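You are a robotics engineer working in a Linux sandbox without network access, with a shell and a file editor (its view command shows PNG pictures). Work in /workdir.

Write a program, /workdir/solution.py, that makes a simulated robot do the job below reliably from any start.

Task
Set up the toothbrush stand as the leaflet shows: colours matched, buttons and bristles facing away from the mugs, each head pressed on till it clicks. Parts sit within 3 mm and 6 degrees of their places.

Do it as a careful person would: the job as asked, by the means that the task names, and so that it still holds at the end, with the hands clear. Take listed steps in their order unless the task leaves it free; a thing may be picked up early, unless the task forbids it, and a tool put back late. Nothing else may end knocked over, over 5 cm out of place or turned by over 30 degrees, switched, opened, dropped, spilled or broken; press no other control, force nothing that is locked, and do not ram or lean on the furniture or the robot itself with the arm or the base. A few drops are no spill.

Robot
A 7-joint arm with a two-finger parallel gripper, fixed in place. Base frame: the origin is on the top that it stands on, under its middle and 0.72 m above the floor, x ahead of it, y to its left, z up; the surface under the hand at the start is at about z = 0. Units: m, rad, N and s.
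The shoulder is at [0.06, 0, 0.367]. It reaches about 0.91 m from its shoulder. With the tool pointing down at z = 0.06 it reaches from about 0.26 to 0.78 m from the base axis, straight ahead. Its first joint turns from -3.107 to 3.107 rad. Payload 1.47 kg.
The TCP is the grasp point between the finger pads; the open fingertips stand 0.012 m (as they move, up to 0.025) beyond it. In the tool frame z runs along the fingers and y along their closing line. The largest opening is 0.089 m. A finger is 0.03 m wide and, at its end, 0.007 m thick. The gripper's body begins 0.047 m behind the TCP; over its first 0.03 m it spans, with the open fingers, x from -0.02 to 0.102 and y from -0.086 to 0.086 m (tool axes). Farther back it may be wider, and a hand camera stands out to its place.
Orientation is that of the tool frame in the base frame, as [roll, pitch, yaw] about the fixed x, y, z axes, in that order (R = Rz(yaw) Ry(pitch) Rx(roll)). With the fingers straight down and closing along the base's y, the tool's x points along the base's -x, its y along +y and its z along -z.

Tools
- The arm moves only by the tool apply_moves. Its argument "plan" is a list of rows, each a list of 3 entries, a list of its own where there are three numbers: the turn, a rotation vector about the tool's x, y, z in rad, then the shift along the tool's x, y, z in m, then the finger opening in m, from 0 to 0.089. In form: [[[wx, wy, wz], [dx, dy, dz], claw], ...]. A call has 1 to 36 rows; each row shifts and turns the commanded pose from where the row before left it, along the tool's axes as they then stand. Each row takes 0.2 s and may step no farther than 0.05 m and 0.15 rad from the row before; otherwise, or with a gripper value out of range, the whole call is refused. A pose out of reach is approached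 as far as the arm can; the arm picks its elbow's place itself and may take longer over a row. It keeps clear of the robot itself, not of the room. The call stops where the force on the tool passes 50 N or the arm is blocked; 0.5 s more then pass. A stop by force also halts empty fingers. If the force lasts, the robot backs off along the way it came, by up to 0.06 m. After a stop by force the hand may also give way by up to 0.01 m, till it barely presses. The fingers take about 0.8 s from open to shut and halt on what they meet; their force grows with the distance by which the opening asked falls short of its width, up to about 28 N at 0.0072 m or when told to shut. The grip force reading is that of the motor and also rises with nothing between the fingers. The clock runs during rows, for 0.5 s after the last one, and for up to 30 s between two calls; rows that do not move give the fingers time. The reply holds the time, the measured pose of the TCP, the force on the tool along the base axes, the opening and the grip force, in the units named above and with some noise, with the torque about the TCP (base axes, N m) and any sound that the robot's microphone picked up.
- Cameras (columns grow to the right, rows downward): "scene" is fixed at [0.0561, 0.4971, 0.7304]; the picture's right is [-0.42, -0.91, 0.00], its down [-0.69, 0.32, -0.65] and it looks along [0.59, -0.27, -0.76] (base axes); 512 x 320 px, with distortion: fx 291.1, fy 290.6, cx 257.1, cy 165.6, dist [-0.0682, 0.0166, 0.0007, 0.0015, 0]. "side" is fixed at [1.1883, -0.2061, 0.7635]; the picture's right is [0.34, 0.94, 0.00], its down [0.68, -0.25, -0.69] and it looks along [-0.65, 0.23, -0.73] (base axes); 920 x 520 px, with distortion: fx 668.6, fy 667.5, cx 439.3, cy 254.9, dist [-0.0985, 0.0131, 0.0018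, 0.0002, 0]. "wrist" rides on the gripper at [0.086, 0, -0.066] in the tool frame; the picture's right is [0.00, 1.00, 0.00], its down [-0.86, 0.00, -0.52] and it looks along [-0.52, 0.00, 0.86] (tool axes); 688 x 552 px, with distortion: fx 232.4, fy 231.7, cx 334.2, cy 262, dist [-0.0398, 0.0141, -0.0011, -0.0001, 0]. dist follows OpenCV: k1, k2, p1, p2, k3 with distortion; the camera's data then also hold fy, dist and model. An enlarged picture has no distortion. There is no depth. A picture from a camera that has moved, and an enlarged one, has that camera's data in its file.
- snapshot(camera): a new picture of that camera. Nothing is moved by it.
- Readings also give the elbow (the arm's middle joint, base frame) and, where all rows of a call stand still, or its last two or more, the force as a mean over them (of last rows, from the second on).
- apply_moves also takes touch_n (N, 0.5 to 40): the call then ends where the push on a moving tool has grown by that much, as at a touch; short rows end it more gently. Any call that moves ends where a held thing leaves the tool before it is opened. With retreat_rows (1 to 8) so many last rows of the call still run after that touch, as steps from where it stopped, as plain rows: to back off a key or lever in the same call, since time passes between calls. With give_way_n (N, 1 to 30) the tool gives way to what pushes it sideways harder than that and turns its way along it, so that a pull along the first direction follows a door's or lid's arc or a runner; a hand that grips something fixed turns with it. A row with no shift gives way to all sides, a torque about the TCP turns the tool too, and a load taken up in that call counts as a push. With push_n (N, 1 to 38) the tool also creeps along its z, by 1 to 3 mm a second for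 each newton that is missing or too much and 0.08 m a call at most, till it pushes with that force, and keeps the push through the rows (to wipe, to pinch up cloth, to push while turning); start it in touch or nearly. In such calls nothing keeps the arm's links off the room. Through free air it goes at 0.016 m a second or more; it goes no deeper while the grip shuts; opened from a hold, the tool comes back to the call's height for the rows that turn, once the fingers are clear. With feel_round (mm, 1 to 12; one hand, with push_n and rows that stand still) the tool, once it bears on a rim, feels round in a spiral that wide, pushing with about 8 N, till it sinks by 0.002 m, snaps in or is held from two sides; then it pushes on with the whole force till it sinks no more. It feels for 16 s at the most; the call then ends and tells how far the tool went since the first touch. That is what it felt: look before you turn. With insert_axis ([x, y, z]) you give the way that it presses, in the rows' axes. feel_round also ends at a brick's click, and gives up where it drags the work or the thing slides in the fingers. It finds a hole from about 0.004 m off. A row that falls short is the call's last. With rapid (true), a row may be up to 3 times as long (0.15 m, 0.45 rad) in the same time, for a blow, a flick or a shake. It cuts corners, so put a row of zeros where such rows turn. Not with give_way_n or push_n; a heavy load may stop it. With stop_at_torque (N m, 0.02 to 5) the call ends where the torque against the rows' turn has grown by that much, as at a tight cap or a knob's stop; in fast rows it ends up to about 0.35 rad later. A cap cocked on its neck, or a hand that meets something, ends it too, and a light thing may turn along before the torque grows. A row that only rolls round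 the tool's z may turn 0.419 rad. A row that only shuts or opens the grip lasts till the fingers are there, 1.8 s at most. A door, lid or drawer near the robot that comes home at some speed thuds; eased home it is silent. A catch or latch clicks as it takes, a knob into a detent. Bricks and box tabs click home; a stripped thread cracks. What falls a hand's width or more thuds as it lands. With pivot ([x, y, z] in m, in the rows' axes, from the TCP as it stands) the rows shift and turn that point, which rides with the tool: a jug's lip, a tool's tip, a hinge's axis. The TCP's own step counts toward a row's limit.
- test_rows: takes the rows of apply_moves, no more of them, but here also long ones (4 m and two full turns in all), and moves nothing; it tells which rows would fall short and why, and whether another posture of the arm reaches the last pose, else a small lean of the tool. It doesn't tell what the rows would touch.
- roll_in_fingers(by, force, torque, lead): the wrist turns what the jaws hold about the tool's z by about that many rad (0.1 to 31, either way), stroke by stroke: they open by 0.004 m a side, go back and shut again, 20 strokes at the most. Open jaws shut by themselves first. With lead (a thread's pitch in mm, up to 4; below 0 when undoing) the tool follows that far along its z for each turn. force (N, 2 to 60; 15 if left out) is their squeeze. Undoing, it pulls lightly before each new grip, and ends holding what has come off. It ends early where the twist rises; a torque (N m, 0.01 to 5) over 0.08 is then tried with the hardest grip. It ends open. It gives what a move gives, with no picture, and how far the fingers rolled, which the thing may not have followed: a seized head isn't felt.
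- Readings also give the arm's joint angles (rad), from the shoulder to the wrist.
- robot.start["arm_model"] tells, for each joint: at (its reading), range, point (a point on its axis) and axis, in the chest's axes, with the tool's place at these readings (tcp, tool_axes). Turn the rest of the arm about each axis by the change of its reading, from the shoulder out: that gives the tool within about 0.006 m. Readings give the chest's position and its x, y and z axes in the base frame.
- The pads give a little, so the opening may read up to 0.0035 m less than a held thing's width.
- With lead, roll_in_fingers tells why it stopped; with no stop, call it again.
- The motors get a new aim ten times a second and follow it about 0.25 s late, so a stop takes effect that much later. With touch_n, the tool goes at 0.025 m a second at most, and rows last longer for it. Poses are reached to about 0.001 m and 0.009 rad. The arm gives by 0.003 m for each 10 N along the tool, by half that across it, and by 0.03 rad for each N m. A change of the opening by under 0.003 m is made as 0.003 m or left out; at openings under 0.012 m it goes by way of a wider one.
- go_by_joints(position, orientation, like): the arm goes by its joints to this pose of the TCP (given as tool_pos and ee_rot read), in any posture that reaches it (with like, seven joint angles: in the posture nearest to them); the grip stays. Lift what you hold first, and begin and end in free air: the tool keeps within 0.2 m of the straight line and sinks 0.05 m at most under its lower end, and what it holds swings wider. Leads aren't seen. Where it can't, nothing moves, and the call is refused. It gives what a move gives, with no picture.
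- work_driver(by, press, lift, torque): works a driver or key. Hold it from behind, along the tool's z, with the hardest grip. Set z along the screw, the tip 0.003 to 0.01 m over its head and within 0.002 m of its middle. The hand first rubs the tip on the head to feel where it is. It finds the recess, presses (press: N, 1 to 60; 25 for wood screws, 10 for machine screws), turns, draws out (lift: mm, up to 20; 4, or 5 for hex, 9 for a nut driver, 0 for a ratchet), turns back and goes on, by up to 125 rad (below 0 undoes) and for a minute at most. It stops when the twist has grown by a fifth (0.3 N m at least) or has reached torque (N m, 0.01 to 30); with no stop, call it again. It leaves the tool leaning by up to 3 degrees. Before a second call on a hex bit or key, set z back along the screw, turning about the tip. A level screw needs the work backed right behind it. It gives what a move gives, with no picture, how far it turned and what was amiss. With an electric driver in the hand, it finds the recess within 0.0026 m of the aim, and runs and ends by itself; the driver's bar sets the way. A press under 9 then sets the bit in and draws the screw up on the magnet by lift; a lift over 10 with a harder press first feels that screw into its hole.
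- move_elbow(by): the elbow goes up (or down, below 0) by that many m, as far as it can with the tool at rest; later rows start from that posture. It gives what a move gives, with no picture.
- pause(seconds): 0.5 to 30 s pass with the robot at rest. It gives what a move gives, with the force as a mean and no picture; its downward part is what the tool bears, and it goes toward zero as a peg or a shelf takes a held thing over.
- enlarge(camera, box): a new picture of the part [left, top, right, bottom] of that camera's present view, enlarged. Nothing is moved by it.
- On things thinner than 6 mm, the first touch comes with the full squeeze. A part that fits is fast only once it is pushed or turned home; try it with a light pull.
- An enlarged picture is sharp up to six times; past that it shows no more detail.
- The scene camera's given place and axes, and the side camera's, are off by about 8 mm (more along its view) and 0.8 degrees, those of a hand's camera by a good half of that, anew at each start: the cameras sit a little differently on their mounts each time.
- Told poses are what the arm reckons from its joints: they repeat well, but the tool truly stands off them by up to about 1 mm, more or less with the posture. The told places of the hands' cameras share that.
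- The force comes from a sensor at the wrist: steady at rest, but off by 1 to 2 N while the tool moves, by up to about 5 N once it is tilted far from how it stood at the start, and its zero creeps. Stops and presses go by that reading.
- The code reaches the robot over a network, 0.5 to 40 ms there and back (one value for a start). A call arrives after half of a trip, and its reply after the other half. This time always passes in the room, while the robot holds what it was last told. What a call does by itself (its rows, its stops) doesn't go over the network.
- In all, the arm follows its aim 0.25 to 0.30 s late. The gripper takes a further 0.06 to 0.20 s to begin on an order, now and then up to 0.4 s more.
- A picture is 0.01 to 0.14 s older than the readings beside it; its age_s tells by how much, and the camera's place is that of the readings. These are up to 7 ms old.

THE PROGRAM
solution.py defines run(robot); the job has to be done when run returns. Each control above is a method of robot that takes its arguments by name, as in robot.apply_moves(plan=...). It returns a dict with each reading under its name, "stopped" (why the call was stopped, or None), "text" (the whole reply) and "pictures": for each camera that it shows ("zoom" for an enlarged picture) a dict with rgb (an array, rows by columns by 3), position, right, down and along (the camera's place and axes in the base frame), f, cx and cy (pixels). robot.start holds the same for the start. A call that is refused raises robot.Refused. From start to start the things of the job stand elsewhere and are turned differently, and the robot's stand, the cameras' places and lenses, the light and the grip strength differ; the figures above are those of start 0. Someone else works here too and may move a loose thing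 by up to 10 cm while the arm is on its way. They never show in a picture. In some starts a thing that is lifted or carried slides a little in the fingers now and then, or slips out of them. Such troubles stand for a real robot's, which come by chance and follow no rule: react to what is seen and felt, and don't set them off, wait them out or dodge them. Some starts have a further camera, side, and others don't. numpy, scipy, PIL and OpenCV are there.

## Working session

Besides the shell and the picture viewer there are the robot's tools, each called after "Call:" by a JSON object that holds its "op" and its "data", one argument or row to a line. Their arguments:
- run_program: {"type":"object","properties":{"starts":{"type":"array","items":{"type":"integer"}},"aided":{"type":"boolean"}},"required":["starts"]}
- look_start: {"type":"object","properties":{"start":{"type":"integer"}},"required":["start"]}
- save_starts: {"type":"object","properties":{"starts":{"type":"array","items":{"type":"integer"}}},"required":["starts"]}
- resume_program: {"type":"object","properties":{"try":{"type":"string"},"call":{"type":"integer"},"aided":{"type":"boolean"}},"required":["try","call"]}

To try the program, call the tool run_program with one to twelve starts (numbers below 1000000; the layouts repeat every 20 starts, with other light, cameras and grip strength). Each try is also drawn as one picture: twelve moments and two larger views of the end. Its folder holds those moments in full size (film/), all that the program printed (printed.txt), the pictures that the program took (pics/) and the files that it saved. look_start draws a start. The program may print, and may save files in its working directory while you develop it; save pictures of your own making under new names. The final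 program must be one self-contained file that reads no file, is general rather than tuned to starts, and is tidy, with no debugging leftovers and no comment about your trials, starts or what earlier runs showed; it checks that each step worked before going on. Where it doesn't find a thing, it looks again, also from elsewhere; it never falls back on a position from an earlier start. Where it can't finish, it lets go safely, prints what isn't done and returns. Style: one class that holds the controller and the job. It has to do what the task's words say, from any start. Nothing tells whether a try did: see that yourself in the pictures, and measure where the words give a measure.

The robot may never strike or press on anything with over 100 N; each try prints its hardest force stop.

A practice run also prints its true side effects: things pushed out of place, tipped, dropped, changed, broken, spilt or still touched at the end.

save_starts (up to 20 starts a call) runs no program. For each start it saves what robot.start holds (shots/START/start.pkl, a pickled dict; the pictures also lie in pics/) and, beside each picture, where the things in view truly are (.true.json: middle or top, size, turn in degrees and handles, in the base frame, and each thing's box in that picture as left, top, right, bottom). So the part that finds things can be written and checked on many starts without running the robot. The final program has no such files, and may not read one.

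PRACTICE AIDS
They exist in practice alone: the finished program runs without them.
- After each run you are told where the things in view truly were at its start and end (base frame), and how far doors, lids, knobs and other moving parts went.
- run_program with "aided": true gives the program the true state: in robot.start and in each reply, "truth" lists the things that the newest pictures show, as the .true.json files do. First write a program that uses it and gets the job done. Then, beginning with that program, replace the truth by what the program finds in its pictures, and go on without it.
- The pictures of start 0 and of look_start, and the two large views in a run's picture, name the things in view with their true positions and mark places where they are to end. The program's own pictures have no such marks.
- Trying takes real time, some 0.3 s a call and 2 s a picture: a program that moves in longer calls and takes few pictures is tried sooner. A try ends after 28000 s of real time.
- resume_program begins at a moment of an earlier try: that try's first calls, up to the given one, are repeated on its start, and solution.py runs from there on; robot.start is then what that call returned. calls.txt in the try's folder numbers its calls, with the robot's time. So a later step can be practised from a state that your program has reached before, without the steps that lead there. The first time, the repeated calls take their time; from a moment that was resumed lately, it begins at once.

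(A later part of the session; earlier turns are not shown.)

Call:
{"op": "run_program", "data": {
  "starts": [0,3,18]
}}

```text
start 0: the program ran to its end; ended at 55 s after 24 calls; force stops 0; side effects: none; picture: runs/007_start0/film.png
truly, at the start (base frame, m): blue tooth mug middle [0.651, -0.332, 0.044], turned 136.0 degrees; blue toothbrush handle middle [0.279, 0.039, 0.084], turned 140.0 degrees; blue marker ring middle [0.605, -0.025, 0.013], turned 52.0 degrees; pink tooth mug middle [0.587, -0.268, 0.044], turned 136.0 degrees; pink toothbrush handle middle [0.223, 0.096, 0.084], turned 152.0 degrees; pink marker ring middle [0.751, -0.205, 0.013], turned 86.0 degrees; green tooth mug middle [0.718, -0.283, 0.044], turned 10.0 degrees; green toothbrush handle middle [0.339, 0.099, 0.084], turned 149.0 degrees; green marker ring middle [0.57, 0.013, 0.013], turned -138.0 degrees; yellow tooth mug middle [0.654, -0.201, 0.044], turned 133.0 degrees; yellow toothbrush handle middle [0.283, 0.156, 0.084], turned 118.0 degrees; yellow marker ring middle [0.595, 0.113, 0.013], turned -14.0 degrees; stand-up toothpaste middle [0.563, 0.171, 0.068], turned -18.0 degrees; brush head middle [0.8, -0.175, 0.046], turned 156.0 degrees; brush head middle [0.758, -0.133, 0.046], turned 121.0 degrees; brush head middle [0.715, -0.09, 0.046], turned 149.0 degrees
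truly, at the end (base frame, m): blue tooth mug middle [0.651, -0.332, 0.044], turned 136.0 degrees; blue toothbrush handle middle [0.279, 0.039, 0.084], turned 140.0 degrees; blue marker ring middle [0.605, -0.025, 0.013], turned 52.0 degrees; pink tooth mug middle [0.587, -0.268, 0.044], turned 136.0 degrees; pink toothbrush handle middle [0.223, 0.096, 0.084], turned 152.0 degrees; pink marker ring middle [0.751, -0.205, 0.013], turned 86.0 degrees; green tooth mug middle [0.718, -0.283, 0.044], turned 10.0 degrees; green toothbrush handle middle [0.339, 0.099, 0.084], turned 149.0 degrees; green marker ring middle [0.57, 0.013, 0.013], turned -138.0 degrees; yellow tooth mug middle [0.654, -0.201, 0.044], turned 133.0 degrees; yellow toothbrush handle middle [0.283, 0.156, 0.084], turned 118.0 degrees; yellow marker ring middle [0.595, 0.113, 0.013], turned -14.0 degrees; stand-up toothpaste middle [0.563, 0.171, 0.068], turned -18.0 degrees; brush head middle [0.8, -0.175, 0.046], turned 156.0 degrees; brush head middle [0.758, -0.133, 0.046], turned 121.0 degrees; brush head middle [0.715, -0.09, 0.046], turned 149.0 degrees

start 3: the program ran to its end; ended at 53 s after 24 calls; force stops 0; side effects: none; picture: runs/007_start3/film.png
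truly, at the start (base frame, m): blue tooth mug middle [0.195, -0.703, 0.044], turned -55.0 degrees; blue toothbrush handle middle [0.225, -0.17, 0.084], turned 95.0 degrees; blue marker ring middle [0.42, -0.267, 0.013], turned -158.0 degrees; pink tooth mug middle [0.225, -0.605, 0.044], turned 90.0 degrees; pink toothbrush handle middle [0.225, -0.09, 0.084], turned 107.0 degrees; pink marker ring middle [0.383, -0.447, 0.013], turned 45.0 degrees; green tooth mug middle [0.339, -0.717, 0.044], turned 180.0 degrees; green toothbrush handle middle [0.31, -0.17, 0.084], turned 104.0 degrees; green marker ring middle [0.487, -0.405, 0.013], turned 162.0 degrees; yellow tooth mug middle [0.312, -0.627, 0.044], turned 61.0 degrees; yellow toothbrush handle middle [0.31, -0.09, 0.084], turned 73.0 degrees; yellow marker ring middle [0.499, -0.283, 0.013], turned -100.0 degrees; stand-up toothpaste middle [0.495, -0.212, 0.068], turned -4.0 degrees; brush head middle [0.442, -0.689, 0.046], turned 111.0 degrees; brush head middle [0.442, -0.631, 0.046], turned 76.0 degrees; brush head middle [0.442, -0.57, 0.046], turned 104.0 degrees
truly, at the end (base frame, m): blue tooth mug middle [0.195, -0.703, 0.044], turned -55.0 degrees; blue toothbrush handle middle [0.225, -0.17, 0.084], turned 95.0 degrees; blue marker ring middle [0.42, -0.267, 0.013], turned -158.0 degrees; pink tooth mug middle [0.225, -0.605, 0.044], turned 90.0 degrees; pink toothbrush handle middle [0.225, -0.09, 0.084], turned 107.0 degrees; pink marker ring middle [0.383, -0.447, 0.013], turned 45.0 degrees; green tooth mug middle [0.339, -0.717, 0.044], turned 180.0 degrees; green toothbrush handle middle [0.31, -0.17, 0.084], turned 104.0 degrees; green marker ring middle [0.487, -0.405, 0.013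], turned 162.0 degrees; yellow tooth mug middle [0.312, -0.627, 0.044], turned 61.0 degrees; yellow toothbrush handle middle [0.31, -0.09, 0.084], turned 73.0 degrees; yellow marker ring middle [0.499, -0.283, 0.013], turned -100.0 degrees; stand-up toothpaste middle [0.495, -0.212, 0.068], turned -4.0 degrees; brush head middle [0.442, -0.689, 0.046], turned 111.0 degrees; brush head middle [0.442, -0.631, 0.046], turned 76.0 degrees; brush head middle [0.442, -0.57, 0.046], turned 104.0 degrees

start 18: the program ran to its end; ended at 55 s after 24 calls; force stops 0; side effects: none; picture: runs/007_start18/film.png
truly, at the start (base frame, m): blue tooth mug middle [0.717, 0.088, 0.044], turned 90.0 degrees; blue toothbrush handle middle [0.27, 0.125, 0.084], turned -175.0 degrees; blue marker ring middle [0.54, 0.335, 0.013], turned -106.0 degrees; pink tooth mug middle [0.546, 0.394, 0.044], turned 82.0 degrees; pink toothbrush handle middle [0.19, 0.125, 0.084], turned -163.0 degrees; pink marker ring middle [0.443, 0.287, 0.013], turned -88.0 degrees; green tooth mug middle [0.726, 0.41, 0.044], turned -54.0 degrees; green toothbrush handle middle [0.27, 0.21, 0.084], turned -166.0 degrees; green marker ring middle [0.492, 0.286, 0.013], turned 162.0 degrees; yellow tooth mug middle [0.738, 0.225, 0.044], turned -39.0 degrees; yellow toothbrush handle middle [0.19, 0.21, 0.084], turned 163.0 degrees; yellow marker ring middle [0.629, 0.295, 0.013], turned -51.0 degrees; stand-up toothpaste middle [0.278, 0.316, 0.068], turned 56.0 degrees; brush head middle [0.789, 0.342, 0.046], turned -159.0 degrees; brush head middle [0.73, 0.342, 0.046], turned 166.0 degrees; brush head middle [0.67, 0.342, 0.046], turned -166.0 degrees
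truly, at the end (base frame, m): blue tooth mug middle [0.717, 0.088, 0.044], turned 90.0 degrees; blue toothbrush handle middle [0.27, 0.125, 0.084], turned -175.0 degrees; blue marker ring middle [0.54, 0.335, 0.013], turned -106.0 degrees; pink tooth mug middle [0.546, 0.394, 0.044], turned 82.0 degrees; pink toothbrush handle middle [0.19, 0.125, 0.084], turned -163.0 degrees; pink marker ring middle [0.443, 0.287, 0.013], turned -88.0 degrees; green tooth mug middle [0.726, 0.41, 0.044], turned -54.0 degrees; green toothbrush handle middle [0.27, 0.21, 0.084], turned -166.0 degrees; green marker ring middle [0.492, 0.286, 0.013], turned 162.0 degrees; yellow tooth mug middle [0.738, 0.225, 0.044], turned -39.0 degrees; yellow toothbrush handle middle [0.19, 0.21, 0.084], turned 163.0 degrees; yellow marker ring middle [0.629, 0.295, 0.013], turned -51.0 degrees; stand-up toothpaste middle [0.278, 0.316, 0.068], turned 56.0 degrees; brush head middle [0.789, 0.342, 0.046], turned -159.0 degrees; brush head middle [0.73, 0.342, 0.046], turned 166.0 degrees; brush head middle [0.67, 0.342, 0.046], turned -166.0 degrees
```

```bash
cd /workdir; ls; ls runs runs/007_start0 runs/007_start0/*/ | head -100; wc -l src/*; cat build.py; nproc; free -g
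```

```text
build.py
cal0.npy
cal_fixf.npy
cal_freef,sp.npy
cal_freef.npy
dev.py
h.txt
lib0.py
m_parts.py
m_rect.py
m_stand.py
mont.py
pics
runs
sheet.py
shots
solution.py
src
start0
t1.py
t2.py
t3.py
v
vis0.py
x_survey.py
runs:
002_start1
003_start15
004_start0
005_start0
006_start0
007_start0
007_start18
007_start3

runs/007_start0:
calls.txt
film
film.png
log.txt
pics
printed.txt
solution.py
survey.pkl

runs/007_start0/film/:
00_0s.png
01_6s.png
02_6s.png
03_11s.png
04_11s.png
05_19s.png
06_19s.png
07_25s.png
08_25s.png
09_53s.png
10_53s.png
11_55s.png

runs/007_start0/pics/:
000_scene.json
000_scene.png
000_side.json
000_side.png
000_wrist.json
000_wrist.png
005_wrist.json
005_wrist.png
008_wrist.json
008_wrist.png
009_zoom.json
009_zoom.png
011_wrist.json
011_wrist.png
014_wrist.json
014_wrist.png
015_zoom.json
015_zoom.png
017_wrist.json
017_wrist.png
018_zoom.json
018_zoom.png
021_wrist.json
021_wrist.png
022_zoom.json
022_zoom.png
024_wrist.json
024_wrist.png
027_zoom.json
027_zoom.png
029_zoom.json
029_zoom.png
  223 src/a_shapes.py
  177 src/b_vision.py
  116 src/c_search.py
  183 src/d_arm.py
   30 src/dbg.py
  121 src/e_look.py
    3 src/z_run.py
  853 total
import sys,glob
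final='final' in sys.argv
s=''.join(open(f).read() for f in sorted(glob.glob('/workdir/src/[a-z]_*.py')))
if final: s=''.join(l for l in s.splitlines(True) if '#DBG' not in l)
else:
    s+=open('/workdir/src/dbg.py').read()
    for a in sys.argv[1:]: s+='\n'+open(a).read()
open('/workdir/solution.py','w').write(s)
compile(s,'solution.py','exec')
2
               total        used        free      shared  buff/cache   available
Mem:               3           0           3           0           0           3
Swap:              0           0           0
```

```bash
cd /workdir; cat src/a_shapes.py src/b_vision.py
```

```text
"""Set up the toothbrush stand in the leaflet's order: mugs, toothpaste, handles, rings, heads.

Every part is a few convex solids whose outlines are fitted to the pictures of the hand camera.
A part's frame has its origin in the middle of its foot and z up; buttons and bristles face -y.
The stand's frame has x along the row, toward the toothpaste, and y toward the mugs.
"""
from functools import lru_cache
from itertools import permutations, product
from types import SimpleNamespace

import cv2
import numpy as np
from scipy.spatial import ConvexHull, cKDTree
from scipy.spatial.transform import Rotation

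MM = 0.001
DEG = np.pi / 180
UP = np.array([0.0, 0.0, 1.0])
OPEN = 0.089

COLOURS = ("blue", "pink", "green", "yellow")
# Hue from, hue to (degrees) and least saturation, after white balance.
HUES = {"blue": (200, 240, 0.30), "pink": (318, 368, 0.22), "green": (75, 140, 0.28),
        "yellow": (36, 64, 0.50), "teal": (148, 198, 0.28)}

PLATE = 18 * MM
ROW = (-105 * MM, -35 * MM, 35 * MM, 105 * MM)
PAD_Y = 65 * MM
CUP = (163 * MM, 58 * MM)
SHOULDER, NECK, SHAFT = 122 * MM, 132 * MM, 151 * MM
HEIGHT = {"mug": 72 * MM, "tube": 120 * MM, "handle": SHAFT, "ring": 10 * MM, "head": 76 * MM}


def frame(axes=None, origin=(0, 0, 0)):
    pose = np.eye(4)
    if axes is not None:
        pose[:3, :3] = axes
    pose[:3, 3] = origin
    return pose


def turn(vector):
    return cv2.Rodrigues(np.asarray(vector, float))[0]


def turn_between(a, b):
    """Rotation vector, in the outer axes, that takes pose a to pose b."""
    return Rotation.from_matrix(b[:3, :3] @ a[:3, :3].T).as_rotvec()


def upright(x, y, z, yaw=0.0):
    return frame(turn(UP * yaw), (x, y, z))


def shifted(pose, by):
    return frame(pose[:3, :3], pose[:3, 3] + by)


def raised(pose, by):
    return shifted(pose, UP * by)


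def twisted(pose, twist, about):
    """The pose after a shift and a turn (six numbers) in the frame `about`."""
    return about @ frame(turn(twist[3:]), twist[:3]) @ inverse(about) @ pose


def inverse(pose):
    return frame(pose[:3, :3].T, -pose[:3, :3].T @ pose[:3, 3])


def carry(pose, points):
    return np.asarray(points) @ pose[:3, :3].T + pose[:3, 3]


def wrap(angle, period=2 * np.pi):
    return (angle + period / 2) % period - period / 2


def yaw_of(pose):
    return np.arctan2(pose[1, 0] - pose[0, 1], pose[0, 0] + pose[1, 1])


def tilt_of(pose):
    return np.arccos(np.clip(pose[2, 2], -1, 1))


def pointing(heading, lean):
    """Tool axes with the camera looking toward `heading` and the fingers swung that way by `lean`."""
    return turn(UP * heading) @ np.diag([-1.0, 1.0, -1.0]) @ turn([0, -lean, 0])


def solid(paint, points_mm, traced=True):
    points = np.asarray(points_mm, float) * MM
    hull = ConvexHull(points)
    middle = (points.min(0) + points.max(0)) / 2
    return SimpleNamespace(paint=paint, traced=traced and paint != "red", points=points[hull.vertices],
                           faces=points[hull.simplices], planes=np.unique(hull.equations.round(7), axis=0),
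                           middle=middle, radius=np.linalg.norm(points - middle, axis=1).max())


def oval(half_x, half_y, z, at=(0, 0), count=32):
    angle = np.arange(count) * 2 * np.pi / count
    return np.c_[at[0] + half_x * np.cos(angle), at[1] + half_y * np.sin(angle), np.full(count, z)]


def lathe(paint, *profile, at=(0, 0), traced=True):
    return solid(paint, np.vstack([oval(r, r, z, at) for r, z in profile]), traced)


def block(paint, xs, ys, zs, traced=True):
    return solid(paint, list(product(xs, ys, zs)), traced)


def rounded_block(paint, xs, ys, zs, radius):
    ball = np.array([p for p in product((-1, 0, 1), repeat=3) if any(p)], float)
    ball *= radius / np.linalg.norm(ball, axis=1, keepdims=True)
    corners = product(*[(low + radius, high - radius) for low, high in (xs, ys, zs)])
    return solid(paint, np.vstack([ball + corner for corner in corners]))


def tube_part(paint, *heights):
    shares = (np.array(heights) - 20) / 100
    return solid(paint, np.vstack([oval(14.6 + 7.4 * s, 14.6 * (1 - s ** 1.9) + 0.3 * s, z)
                                   for s, z in zip(shares, heights)]))


@lru_cache(maxsize=None)
def shape_of(kind, colour):
    """The solids of a part, in millimetres; the stand's colour is that of its four places."""
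    if kind == "mug":
        return [lathe(colour, (28.35, 0), (24.5, 70), (22.5, 72))]
    if kind == "ring":
        return [lathe(colour, (9.2, 0), (9.8, 0.6), (9.8, 9.4), (9.2, 10))]
    if kind == "tube":
        return [lathe("teal", (15.1, 0), (15.1, 20)), tube_part("white", 20, 34), tube_part("red", 34, 39),
                tube_part("teal", 39, 48, 57.5), tube_part("white", 57.5, 74, 90, 105, 120)]
    if kind == "handle":
        rim = oval(5.2, 8.7, 0)
        rim[:, 2] = -np.sqrt(13.7 ** 2 - rim[:, 0] ** 2)
        button = np.vstack([rim, oval(4.8, 8.05, -14)])[:, [0, 2, 1]] + [0, 0, 78]
        return [lathe("white", (12.7, 0), (13.6, 1), (13.6, 26)),
                lathe(colour, (13.65, 26), (13.65, 58)),
                lathe("white", (13.6, 58), (13.6, 88), (10.8, 121), (10, 122)),
                lathe("white", (5.1, 122), (5.1, 131.4), (4.5, 132)),
                lathe("steel", (3, 132), (3, 149.5), (1.8, 151)),
                solid(colour, button)]
    if kind == "head":
        return [lathe("white", (6.8, 0), (7.25, 0.5), (7.25, 18), (3.8, 40)),
                lathe("white", (3.8, 40), (3.4, 53)),
                rounded_block("white", (-5.9, 5.9), (-2.5, 2.85), (52, 76), 2.3),
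                block("white", (-4.1, 4.1), (-11.1, -2.5), (54.4, 63.3)),
                block("teal", (-4.1, 4.1), (-11.1, -2.5), (63.3, 66.4)),
                block("white", (-4.1, 4.1), (-11.1, -2.5), (66.4, 74.5))]
    solids = [block("white", (-145, 189), (-25, 101), (-18, 0), traced=False),
              lathe("white", (19.5, 0), (19.5, 14), at=np.divide(CUP, MM), traced=False)]
    for x, paint in zip(np.divide(ROW, MM), colour):
        solids.append(lathe(paint, (23.65, 0), (22.25, 7.2), at=(x, PAD_Y / MM)))
        solids.append(lathe(paint, (17.9, 0), (17.9, 21.4), (17.2, 22.1), at=(x, 0)))
    return solids


def fingertip(opening):
    """How far the fingertips stand beyond the TCP; they swing on links as they close."""
    return np.sqrt(0.055 ** 2 - (opening / 2 - 0.009) ** 2) - 0.030


@lru_cache(maxsize=None)
def hand_shape(opening):
    """The solids of the gripper and its camera in the tool frame."""
    tip, half = fingertip(opening) / MM, opening / 2 / MM
    solids = [solid("hand", [*product((-20, 20), (-45, 45), (-47,)), *product((-24, 24), (-54, 54), (-60,)),
                             *product((-38, 38), (-45, 45), (-150,))]),
              block("hand", (-64, -30), (-22, 22), (-130, -68))]
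    for side in (-1, 1):
        pad = [*product((-11, 11), (0, 7), (0,)), *product((-15, 15), (0, 7), (-4,)),
               *product((-15, 15), (0, 10), (-32,))]
        knuckle = [*product((-15, 15), (3, 14), (-30,)), *product((-15, 15), (3, 26), (-46,)),
                   *product((-15, 15), (10, 41), (-62,))]
        for points in (pad, knuckle):
            solids.append(solid("hand", (np.array(points) + [0, half, tip]) * [1, side, 1]))
        link = [*product((-15, 15), (half + 10, half + 41), (tip - 62,)), *product((-15, 15), (30, 55), (-95,))]
        solids.append(solid("hand", np.array(link) * [1, side, 1]))
    return solids


CAMERA_BODY = [block("hand", (68, 104), (-15, 15), (-92, -47)),
               solid("hand", [*product((20,), (-6, 6), (-125, -105)), *product((75,), (-6, 6), (-92, -72))])]


@lru_cache(maxsize=None)
def skin_of(kind, colour):
    """Points spread over a part's surface."""
    gap = (8 if kind == "stand" else 4) * MM
    points = []
    for face in np.concatenate([body.faces for body in shape_of(kind, colour)]):
        count = int(np.ptp(face, axis=0).max() / gap) + 1
        a, b = np.triu_indices(count + 1)
        points.append(np.c_[a, b - a, count - b] @ face / count)
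    points = np.vstack(points)
    points = points[np.argsort(-np.hypot(points[:, 0], points[:, 1]) - points[:, 2])]
    return points[np.unique((points // gap).astype(int), axis=0, return_index=True)[1]]


def skin(thing, pose=None):
    return carry(thing.pose if pose is None else pose, skin_of(thing.kind, thing.colour))


def distance_to(solids, points):
    """A lower bound of the least distance from the points to the solids."""
    least = np.inf
    for body in solids:
        near = points[np.linalg.norm(points - body.middle, axis=1) < body.radius + 0.05]
        if len(near):
            least = min(least, (near @ body.planes[:, :3].T + body.planes[:, 3]).max(1).min())
    return least


def new_thing(kind, colour, pose):
    return SimpleNamespace(kind=kind, colour=colour, pose=pose, shape=shape_of(kind, colour),
                           name=f"{colour} {kind}" if colour in COLOURS else kind, seat=None, done=False)


def white_of(rgb):
    """The colour cast of a picture, from its bright and nearly grey pixels."""
    pixels = rgb[::3, ::3].reshape(-1, 3).astype(float) + 1
    level = pixels.mean(1)
    pixels = pixels[(np.ptp(pixels, axis=1) < 0.25 * level) & (level > np.median(level)) & (level < 245)]
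    return np.median(pixels / pixels.mean(1, keepdims=True), axis=0) if len(pixels) else np.ones(3)


def make_view(picture, white):
    """A picture without distortion or colour cast, with its camera's told pose."""
    focal = np.array([picture["f"], picture.get("fy", picture["f"])], float)
    centre = np.array([picture["cx"], picture["cy"]], float)
    rgb = picture["rgb"]
    if picture.get("dist") is not None:
        matrix = np.array([[focal[0], 0, centre[0]], [0, focal[1], centre[1]], [0, 0, 1]])
        rgb = cv2.undistort(rgb, matrix, np.array(picture["dist"], float))
    image = cv2.GaussianBlur((rgb / (255 * white)).astype(np.float32), (0, 0), 0.8)
    hue, saturation, value = cv2.split(cv2.cvtColor(image, cv2.COLOR_RGB2HSV))
    masks = {paint: ((hue - low) % 360 < high - low) & (saturation > least) & (value > 0.1)
             for paint, (low, high, least) in HUES.items()}
    masks["white"] = masks["steel"] = (saturation < 0.16) & (value > 0.27)
    axes = Rotation.from_matrix(np.array([picture[k] for k in ("right", "down", "along")]).T).as_matrix()
    told = frame(axes, picture["position"])
    return SimpleNamespace(told=told, pose=told, focal=focal, centre=centre, masks=masks, hand=[],
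                           size=np.array(rgb.shape[1::-1]), lab=cv2.cvtColor(image.clip(0, 1), cv2.COLOR_RGB2Lab))


def depth_in(view, points):
    return (points - view.pose[:3, 3]) @ view.pose[:3, 2]


def project(view, points):
    local = (points - view.pose[:3, 3]) @ view.pose[:3, :3]
    return local[..., :2] / np.maximum(local[..., 2:], MM) * view.focal + view.centre


def rays_of(view, pixels):
    return np.c_[(pixels - view.centre) / view.focal, np.ones(len(pixels))] @ view.pose[:3, :3].T


def in_frame(view, pixels, margin=0):
    return ((pixels >= margin) & (pixels <= view.size - 1 - margin)).all(-1)


def painted(view, paint, pixels):
    index = np.clip(np.rint(pixels), 0, view.size - 1).astype(int)
    return view.masks[paint][index[..., 1], index[..., 0]]


def first_hits(view, pixels, things):
    """For each pixel the thing, the solid and the paint that its ray meets first (-1, -1, "" for none)."""
    rays = rays_of(view, pixels)
    rays /= np.linalg.norm(rays, axis=1, keepdims=True)
    nearest = np.full(len(rays), np.inf)
    which, piece, paint = np.full(len(rays), -1), np.full(len(rays), -1), np.full(len(rays), "", "U8")
    for i, thing in enumerate(things):
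        eye, local = carry(inverse(thing.pose), view.pose[:3, 3]), rays @ thing.pose[:3, :3]
        for j, body in enumerate(thing.shape):
            to = body.middle - eye
            near = np.flatnonzero(to @ to - (local @ to) ** 2 < body.radius ** 2)
            if not len(near):
                continue
            slope = local[near] @ body.planes[:, :3].T
            slope[slope == 0] = 1e-12
            reach = -(body.planes[:, :3] @ eye + body.planes[:, 3]) / slope
            enter = np.where(slope < 0, reach, -np.inf).max(1)
            hit = (enter > 0) & (enter < np.where(slope > 0, reach, np.inf).min(1)) & (enter < nearest[near])
            near = near[hit]
            nearest[near], which[near], piece[near], paint[near] = enter[hit], i, j, body.paint
    return which, piece, paint


def outline(view, thing, others=(), count=60):
    """Points on the thing's visible outlines and colour borders, with outward normals in the picture."""
    points, normals, owner = [np.empty((0, 3))], [np.empty((0, 2))], []
    for j, body in enumerate(thing.shape):
        corners = carry(thing.pose, body.points)
        if not body.traced or depth_in(view, corners).min() < 10 * MM:
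            continue
        pixels = project(view, corners)
        a = cv2.convexHull(pixels.astype(np.float32), returnPoints=False)[:, 0]
        b = np.roll(a, -1)
        sides = pixels[b] - pixels[a]
        lengths = np.linalg.norm(sides, axis=1) + 1e-9
        ends = np.cumsum(lengths)
        gap = max(2.0, ends[-1] / count)
        along = np.arange(gap / 2, ends[-1], gap)
        k = np.searchsorted(ends, along)
        back = ((ends[k] - along) / lengths[k])[:, None]
        points.append(corners[a[k]] * back + corners[b[k]] * (1 - back))
        normals.append(sides[k, ::-1] * [1, -1] / lengths[k, None])
        owner += [j] * len(k)
    points, normals, owner = np.vstack(points), np.vstack(normals), np.array(owner, int)
    pixels = project(view, points)
    which, piece, paint = first_hits(view, np.vstack([pixels - 1.5 * normals, pixels + 1.5 * normals]),
                                     [thing, *view.hand, *others])
    inner, outer = slice(len(pixels)), slice(len(pixels), None)
    keep = (in_frame(view, pixels, 4) & (which[inner] == 0) & (piece[inner] == owner)
            & ((paint[inner] != paint[outer]) | ((which[outer] > 0) & (paint[inner] == "white"))))
    return SimpleNamespace(points=points[keep], pixels=pixels[keep], normals=normals[keep],
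                           paint=paint[inner][keep], piece=owner[keep])


def likeness(views, thing, others=(), slack=1.2 * MM):
    """From 0 to 1: how well the pictures show each solid's paint inside its outline and not outside."""
    hits, counts = np.zeros(len(thing.shape)), np.zeros(len(thing.shape))
    for view in views:
        line = outline(view, thing, others, count=40)
        step = np.maximum(1.5, slack * view.focal[0] / depth_in(view, line.points))[:, None] * line.normals
        for paint in set(line.paint) - {"steel"}:
            own = line.paint == paint
            good = (painted(view, paint, (line.pixels - step)[own])
                    & ~painted(view, paint, (line.pixels + step)[own]))
            np.add.at(hits, line.piece[own], good)
            np.add.at(counts, line.piece[own], 1)
    weights = np.array([0.4 if body.paint == "white" else 1.0 for body in thing.shape]) * np.minimum(counts, 12)
    return float(weights @ (hits / np.maximum(counts, 1)) / max(weights.sum(), 12))


def find_edges(view, line, reach):
    """How far along each normal the picture's edge lies (pixels), and how much to trust it."""
    steps = np.arange(-np.ceil(reach) - 3, np.ceil(reach) + 3.1, 0.5)
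    track = line.pixels[:, None] + line.normals[:, None] * steps[:, None]
    lab = cv2.remap(view.lab, track.astype(np.float32), None, cv2.INTER_LINEAR, borderMode=cv2.BORDER_REPLICATE)
    grey = np.isin(line.paint, ("white", "steel"))
    lab[~grey, :, 0] *= 0.3
    slope = np.linalg.norm(lab[:, 2:] - lab[:, :-2], axis=2)
    inside = np.zeros(track.shape[:2], bool)
    for paint in set(line.paint):
        inside[line.paint == paint] = painted(view, paint, track[line.paint == paint])
    before, here, after = slope[:, 4:-6], slope[:, 5:-5], slope[:, 6:-4]
    fitting = inside[:, :-12] * np.where(inside[:, 12:], np.where(grey, 0.3, 0.0)[:, None], 1.0)
    trust = (here >= before) * (here >= after) * fitting * np.minimum(here / 5, 1) ** 2
    steps = steps[6:-6]
    best = (np.arange(len(trust)), np.argmax(trust * np.sqrt(here) / (1 + (steps / reach) ** 2), axis=1))
    bend = np.minimum(before[best] - 2 * here[best] + after[best], -1e-6)
    return steps[best[1]] + 0.25 * (before[best] - after[best]) / bend, trust[best]


def pixel_rates(view, line, about):
    """How each outline point moves along its normal for a twist of the thing in the frame `about`."""
    local = carry(inverse(view.pose), line.points)
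    scaled = line.normals * view.focal / local[:, 2:]
    rate = np.c_[scaled, -(scaled * local[:, :2]).sum(1) / local[:, 2]] @ view.pose[:3, :3].T @ about[:3, :3]
    return np.c_[rate, np.cross(carry(inverse(about), line.points), rate)]


def solve_edges(rates, misses, trust, spread, drift, sigma):
    """The robust least-squares step, with the drift so far held back by the spreads `sigma`."""
    step = np.zeros(len(sigma))
    for widen in (4, 2, 1, 1):
        weights = 0.5 * trust / (1 + ((misses - rates @ step) / (widen * spread)) ** 2) ** 2
        normal = rates.T @ (rates * weights[:, None]) + np.diag(sigma ** -2.0)
        step = np.linalg.solve(normal, rates.T @ (weights * misses) - drift / sigma ** 2)
    return step


def fit(views, thing, sigma, others=(), about=None, reach=4 * MM):
    """Move the thing's outlines onto the pictures' edges; `sigma` is its freedom in the frame `about`."""
    first, sigma = thing.pose, np.maximum(sigma, 1e-6)
    about = first if about is None else about
    drift = np.zeros(6)
    for share in (1, 0.7, 0.45, 0.3, 0.15, 0.1):
        parts = []
        for view in views:
            line = outline(view, thing, others)
            if len(line.pixels):
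                span = max(2.5, share * reach * view.focal[0] / depth_in(view, line.points).mean())
                parts.append((pixel_rates(view, line, about @ frame(None, drift[:3])),
                              *find_edges(view, line, span), np.full(len(line.pixels), max(1.0, span / 3))))
        if not parts:
            break
        drift += solve_edges(*map(np.concatenate, zip(*parts)), drift, sigma)
        thing.pose = twisted(first, drift, about)
    return likeness(views, thing, others)
```

```bash
cd /workdir; cat src/c_search.py src/d_arm.py
```

```text
# Where a part must (+1) and must not (-1) show a paint ("own": its colour): millimetres along its
# axis, toward the camera and to both sides.
PROBES = {
    "mug": [("own", 1, 36, 0, 0), ("own", 1, 8, 26, 0), ("own", 1, 36, 0, 20), ("own", 1, 66, -15, 0),
            ("own", -1, 36, 0, 34), ("own", -1, 78, -28, 0), ("own", -1, -5, 32, 0)],
    "ring": [("own", 1, 7, 9, 0), ("own", 1, 9, 0, 7.5), ("own", 1, 9, -7.5, 0),
             ("own", -1, 7, 0, 15), ("own", -1, 13, -13, 0), ("own", -1, -3, 13, 0)],
    "handle": [("own", 1, 42, 13.5, 0), ("own", 1, 42, 10, 8), ("white", 1, 12, 13.5, 0), ("white", 1, 105, 12, 0),
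               ("own", -1, 42, 0, 19), ("own", -1, 12, 13.5, 0)],
    "tube": [("teal", 1, 10, 15, 0), ("teal", 1, 10, 11, 9), ("teal", 1, 48, 14, 0), ("white", 1, 105, 0, 0),
             ("teal", -1, 10, 0, 21), ("teal", -1, -6, 18, 0)],
    "head": [("white", 1, 10, 2, 0), ("white", 1, 2, 4, 0), ("white", 1, 26, 0, 0), ("white", 1, 70, 0, 0),
             ("white", -1, 8, 0, 12), ("white", -1, 36, 0, 12), ("white", -1, -3, 11, 0)]}


def probe_scores(views, thing, feet, axis):
    """How well the part would match the pictures with its foot at each of `feet` and this axis."""
    probes = [(thing.colour if paint == "own" else paint, sign, z * MM, front * MM, way * side * MM)
              for paint, sign, z, front, side in PROBES[thing.kind] for way in ((1, -1) if side else (1,))]
    signs = np.array([probe[1] for probe in probes])
    weights = np.where(signs > 0, 1 / (signs > 0).sum(), -1 / (signs < 0).sum())

    def shows(view, feet, probes):
        front = view.pose[:3, 3] - feet
        front -= np.outer(front @ axis, axis)
        front /= np.linalg.norm(front, axis=1, keepdims=True) + 1e-9
        side = np.cross(axis, front)
        pixels = [project(view, feet + z * axis + f * front + s * side) for _, _, z, f, s in probes]
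        return (np.array([painted(view, probe[0], p) for probe, p in zip(probes, pixels)]),
                np.all([in_frame(view, p) for p in pixels], axis=0), pixels[0])

    needed = min(2, len(views))
    votes = sum(marks[0] & seen for marks, seen, _ in (shows(view, feet, probes[:1]) for view in views))
    live = np.flatnonzero(votes >= needed)
    total, count = np.zeros(len(live)), np.zeros(len(live))
    for view in views:
        marks, seen, pixels = shows(view, feet[live], probes)
        score = np.maximum(weights @ marks, 0)
        seen[score > 0] &= first_hits(view, pixels[score > 0], view.hand)[0] < 0
        total += seen * score ** 2
        count += seen & (score > 0)
    scores = np.zeros(len(feet))
    scores[live] = total / (count + 1)
    return scores


def peaks(scores, points, apart, count):
    found, scores = [], scores.copy()
    while len(found) < count and len(scores) and scores.max() > 0.1:
        found.append(int(scores.argmax()))
        scores[np.linalg.norm(points - points[found[-1]], axis=1) < apart] = 0
    return found


def best_spin(views, thing, others):
    """Turn a part that has a front about its axis to where it matches best."""
    if thing.kind in ("mug", "ring"):
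        return
    first, scores = thing.pose, []
    spins = np.arange(0, 180 if thing.kind == "tube" else 360, 12) * DEG
    for spin in spins:
        thing.pose = first @ upright(0, 0, 0, spin)
        scores.append(likeness(views, thing, others))
    scores = np.array(scores)
    thing.pose = first @ upright(0, 0, 0, spins[np.argmax(2 * scores + np.roll(scores, 1) + np.roll(scores, -1))])


def find_stand(view, height):
    """The best match for the stand in one picture: its score, pose and order of colours."""
    spots = []
    for colour in COLOURS:
        _, _, stats, middles = cv2.connectedComponentsWithStats(view.masks[colour].astype(np.uint8))
        rays = rays_of(view, middles[1:])
        depth = (height + 7 * MM - view.pose[2, 3]) / np.minimum(rays[:, 2], -1e-3)
        area = stats[1:, cv2.CC_STAT_AREA] * (depth / view.focal[0]) ** 2
        pads = (area > 4e-4) & (area < 6e-3) & (depth < 2)
        spots += list((view.pose[:3, 3] + rays * depth[:, None])[pads])
    marks = [[(x, PAD_Y, 7 * MM), (x - 14 * MM, PAD_Y, 7 * MM), (x + 14 * MM, PAD_Y, 7 * MM),
              (x - 16 * MM, 0, 18 * MM), (x + 16 * MM, 0, 18 * MM)] for x in ROW]
    blanks = [(x + 35 * MM, y, 0) for x in ROW for y in (PAD_Y / 2, 90 * MM)]
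    best = (0.0, None, None)
    for a, b in permutations(spots, 2):
        gap = np.linalg.norm(b - a) / (ROW[1] - ROW[0])
        places = round(gap)
        if not 1 <= places <= 3 or abs(gap - places) > 0.2:
            continue
        for first in range(4 - places):
            pose = upright(*(a + b)[:2] / 2, height, np.arctan2(*(b - a)[1::-1]))
            pose = pose @ frame(None, (-(ROW[first] + ROW[first + places]) / 2, -PAD_Y, 0))
            pixels = project(view, carry(pose, marks))
            shown = {c: (painted(view, c, pixels) & in_frame(view, pixels)).mean(1) for c in COLOURS}
            order = max(permutations(COLOURS), key=lambda o: sum(shown[c][i] for i, c in enumerate(o)))
            score = (0.8 * np.mean([shown[c][i] for i, c in enumerate(order)])
                     + 0.2 * painted(view, "white", project(view, carry(pose, blanks))).mean())
            if score > best[0]:
                best = (score, pose, order)
    return best


def triangulate(first, second):
    """Points in space from the features that two pictures share."""
    finder = cv2.SIFT_create(contrastThreshold=0.02)
    (keys_a, marks_a), (keys_b, marks_b) = (finder.detectAndCompute((view.lab[..., 0] * 2.55).astype(np.uint8), None)
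                                            for view in (first, second))
    if min(len(keys_a), len(keys_b)) < 2:
        return np.empty((0, 3))
    pairs = np.array([(keys_a[a.queryIdx].pt, keys_b[a.trainIdx].pt)
                      for a, b in cv2.BFMatcher().knnMatch(marks_a, marks_b, k=2)
                      if a.distance < 0.7 * b.distance]).reshape(-1, 2, 2)
    along_a, along_b = rays_of(first, pairs[:, 0]), rays_of(second, pairs[:, 1])
    across = np.cross(along_a, along_b)
    depth = (np.cross(second.pose[:3, 3] - first.pose[:3, 3], along_b) * across).sum(1) / ((across ** 2).sum(1) + 1e-12)
    points = first.pose[:3, 3] + along_a * depth[:, None]
    return points[(depth > 0.05) & (depth < 1) & (np.linalg.norm(project(second, points) - pairs[:, 1], axis=1) < 1.2)]


# For each kind: width at the grip, height of the fingertips over its foot, opening on the way down.
GRIPS = {"mug": (52 * MM, 44 * MM, 68 * MM), "tube": (14 * MM, 92 * MM, 40 * MM), "handle": (27 * MM, 89 * MM, 41 * MM),
         "ring": (19.6 * MM, 2 * MM, 32 * MM), "head": (14.4 * MM, 9 * MM, 33 * MM)}
# How far above its seat a part's foot first meets what takes it.
ENTRY = {"mug": 8 * MM, "tube": 14 * MM, "handle": 22 * MM, "ring": SHAFT - SHOULDER, "head": SHAFT - NECK}
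STANDING = np.array([5 * MM, 5 * MM, 0, 0, 0, 20 * DEG])
STILL = [[0.0] * 3, [0.0] * 3]


class ToothbrushStand:
    """The controller of the arm and its camera, and the job."""

    def __init__(self, robot):
        start, model = robot.start, robot.start["arm_model"]
        self.robot = robot
        self.read(start)
        self.grip = OPEN
        chest = frame(np.array(start["chest axes"]).T, start["chest position"])
        self.rest, self.limits = np.array(model["at"]), np.array(model["range"])
        self.pivots, self.axes = carry(chest, model["point"]), np.array(model["axis"]) @ chest[:3, :3].T
        self.axes /= np.linalg.norm(self.axes, axis=1, keepdims=True)
        self.rest_tool = chest @ frame(Rotation.from_matrix(np.array(model["tool_axes"]).T).as_matrix(), model["tcp"])
        self.white = white_of(start["pictures"]["wrist"]["rgb"])
        self.lens = make_view(start["pictures"]["wrist"], self.white)
        self.mount = inverse(self.tool) @ self.lens.told
        self.correction = np.eye(4)
        self.mat = 8 * MM
        self.stand, self.things, self.clutter = None, [], np.empty((0, 3))
        self.held, self.in_hand = None, None

    # Moving

    def read(self, reply):
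        self.reply = reply
        self.tool = frame(Rotation.from_euler("xyz", reply["ee_rot"]).as_matrix(), reply["tool_pos"])
        self.opening, self.force = reply["gripper_width"], np.array(reply["ft_force"])

    def rows_through(self, poses, step):
        """Rows from where the tool is through these poses, none longer than `step`."""
        rows, here = [], self.tool
        for pose in poses:
            spin, shift = turn_between(here, pose), pose[:3, 3] - here[:3, 3]
            count = int(max(np.linalg.norm(shift) / step, np.linalg.norm(spin) / 0.14)) + 1
            for _ in range(count):
                rows.append([(spin @ here[:3, :3] / count).tolist(), (shift @ here[:3, :3] / count).tolist(), self.grip])
                here = frame(turn(spin / count) @ here[:3, :3], here[:3, 3] + shift / count)
        return rows

    def play(self, rows, **options):
        """Run the rows; returns why they stopped, or None."""
        for first in range(0, len(rows), 36):
            self.read(self.robot.apply_moves(plan=rows[first:first + 36], **options))
            dbg_reply(self, rows, options)  #DBG
            if self.reply["stopped"]:
                return self.reply["stopped"]
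        return None

    def move(self, *poses, step=0.03, **options):
        return self.play(self.rows_through(poses, step) + [[*STILL, self.grip]], **options)

        self.grip = float(np.clip(opening, 0, OPEN))
        return self.play([[*STILL, self.grip]] * 3)

    def azimuth(self, pose):
        return np.arctan2(*(pose[:2, 3] - self.pivots[0, :2])[::-1])

    def wrist_turn(self, pose):
        """The turn of the hand from where its camera looks toward the robot: about the last joint's angle."""
        return wrap(self.azimuth(pose) - np.arctan2(pose[1, 1], pose[0, 1]) - np.pi / 2)

    def postures(self, poses):
        """For each pose: the joint angles with the elbow up, the joints' places and the strain (inf: out of reach)."""
        poses = np.array(poses)
        joints = np.array([[self.azimuth(pose), 0.3, 0, 2.0, 0, 0.9, self.wrist_turn(pose)] for pose in poses])
        for _ in range(20):
            axes, origin = np.tile(np.eye(3), (len(poses), 1, 1)), np.zeros((len(poses), 3))
            places, hinges = [], []
            for i in range(7):
                places.append(axes @ self.pivots[i] + origin)
                hinges.append(axes @ self.axes[i])
                axes = axes @ Rotation.from_rotvec(np.outer(joints[:, i] - self.rest[i], self.axes[i])).as_matrix()
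                origin = places[-1] - axes @ self.pivots[i]
            places, hinges = np.stack(places, 1), np.stack(hinges, 1)
            tcp = axes @ self.rest_tool[:3, 3] + origin
            spin = Rotation.from_matrix(poses[:, :3, :3] @ (axes @ self.rest_tool[:3, :3]).transpose(0, 2, 1))
            miss = np.c_[poses[:, :3, 3] - tcp, 0.3 * spin.as_rotvec()]
            rates = np.concatenate([np.cross(hinges, tcp[:, None] - places), 0.3 * hinges], axis=2)
            rates[:, 2] = 0
            step = (rates @ np.linalg.solve(rates.transpose(0, 2, 1) @ rates + 1e-4 * np.eye(6), miss[..., None]))[..., 0]
            joints = np.clip(joints + step / np.maximum(1, abs(step).max(1, keepdims=True) / 0.5), *self.limits.T)
        elbow, roll, pitch, last = joints[:, 3:].T
        room = np.array([(elbow - 0.62) / 0.5, (3.14 - elbow) / 0.2, (1.75 - abs(roll)) / 0.9, (pitch - 0.12) / 0.3,
                         (2.85 - abs(last)) / 0.7])
        strain = (np.clip(1 - room, 0, None) ** 2).sum(0)
        strain[(room.min(0) < 0) | (np.linalg.norm(miss, axis=1) > MM)] = np.inf
        return joints, places, strain

    # Keeping clear

    def others(self, *left_out):
        return [thing for thing in [self.stand, *self.things]
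                if thing is not None and thing.pose is not None and not any(thing is out for out in left_out)]

    def obstacles(self, *left_out):
        return np.vstack([self.clutter, *(skin(thing) for thing in self.others(self.held, *left_out))])

    def hand_room(self, poses, opening, points):
        """The least distance between the hand at these poses and the points or the mat."""
        solids = hand_shape(round(opening, 3)) + CAMERA_BODY
        corners, least = np.vstack([body.points for body in solids]), np.inf
        for pose in poses:
            near = points[abs(points - carry(pose, (0.02, 0, -0.06))).max(1) < 0.17]
            least = min(least, distance_to(solids, carry(inverse(pose), near)),
                        carry(pose, corners)[:, 2].min() - self.mat + 8 * MM)
        return least

    @staticmethod
    def arm_room(places, points):
        """The least distance between the arm's links and the points."""
        least = np.inf
        points = points[points[:, 2] > places[:, 3:, 2].min() - 0.1]
        for joints in places if len(points) else ():
            for a, b in ((joints[1], joints[3]), (joints[3], joints[5]), (joints[5], joints[6])):
                share = np.clip((points - a) @ (b - a) / ((b - a) @ (b - a)), 0, 1)
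                least = min(least, np.linalg.norm(points - a - np.outer(share, b - a), axis=1).min() - 0.055)
        return least

    def load_room(self, poses, points):
        """The least distance between the held thing and the points."""
        if self.held is None:
            return np.inf
        return min(distance_to(self.held.shape, carry(inverse(pose @ self.in_hand), points)) for pose in poses)

    def arc(self, goal):
        """Poses from the tool to the goal round the robot's base, with the last joint kept in its range."""
        start, base = self.tool, self.pivots[0] * [1, 1, 0]
        sweep = self.azimuth(goal) - self.azimuth(start)
        spin = sweep - (self.wrist_turn(goal) - self.wrist_turn(start))
        lean = turn_between(start, upright(0, 0, 0, -spin) @ goal)
        near, far = start[:3, 3] - base, turn(-UP * sweep) @ (goal[:3, 3] - base)
        count = int(max(np.linalg.norm(goal[:3, 3] - start[:3, 3]) / 0.02, abs(spin) / 0.11,
                        np.linalg.norm(lean) / 0.08)) + 2
        shares = (1 - np.cos(np.linspace(0, np.pi, count + 1))) / 4 + np.linspace(0, 0.5, count + 1)
        return [frame(turn(UP * spin * s) @ turn(lean * s) @ start[:3, :3],
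                      base + turn(UP * sweep * s) @ (near + (far - near) * s)) for s in shares]

    def route(self, goal):
        """The lowest way to the goal that is within reach and keeps clear of everything."""
        arc, points = self.arc(goal), self.obstacles()
        heights = np.array([pose[2, 3] for pose in arc])
        run = np.r_[0, np.cumsum(np.linalg.norm(np.diff([pose[:2, 3] for pose in arc], axis=0), axis=1))]
        opening = self.opening if self.held else max(self.opening, self.grip)
        best, best_room = None, 4 * MM
        for level, slope in product(np.arange(heights.min(), 0.42, 0.02), (1.0, np.inf)):
            ramps = np.minimum(heights[0] + slope * (run + 1e-9), heights[-1] + slope * (run[-1] - run + 1e-9))
            path = [raised(pose, max(0, min(level, ramp) - z)) for pose, z, ramp in zip(arc, heights, ramps)]
            room = min(self.hand_room(path, opening, points), self.load_room(path, points))
            if room <= best_room:
                continue
            _, places, strain = self.postures(path)
            room = min(room, self.arm_room(places[::2], points))
            if room > best_room and np.isfinite(strain[3:-1]).all():
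                best, best_room = path + [goal], room
                if room > 16 * MM:
                    break
        return best

    def travel(self, goal):
        path = self.route(goal)
        if path is None:
            raise RuntimeError("no clear way for the hand")
        stopped = self.move(*path, step=0.04)
        if stopped:
            raise RuntimeError(f"the move was stopped: {stopped}")

    def unfold(self, goal):
        """Go up, then by the joints to the goal, with the elbow up and the last joint mid-range."""
        self.move(raised(self.tool, max(0, goal[2, 3] - self.tool[2, 3])))
        self.read(self.robot.go_by_joints(position=goal[:3, 3].tolist(), like=self.postures([goal])[0][0].tolist(),
                                          orientation=Rotation.from_matrix(goal[:3, :3]).as_euler("xyz").tolist()))
        self.move(goal)
```

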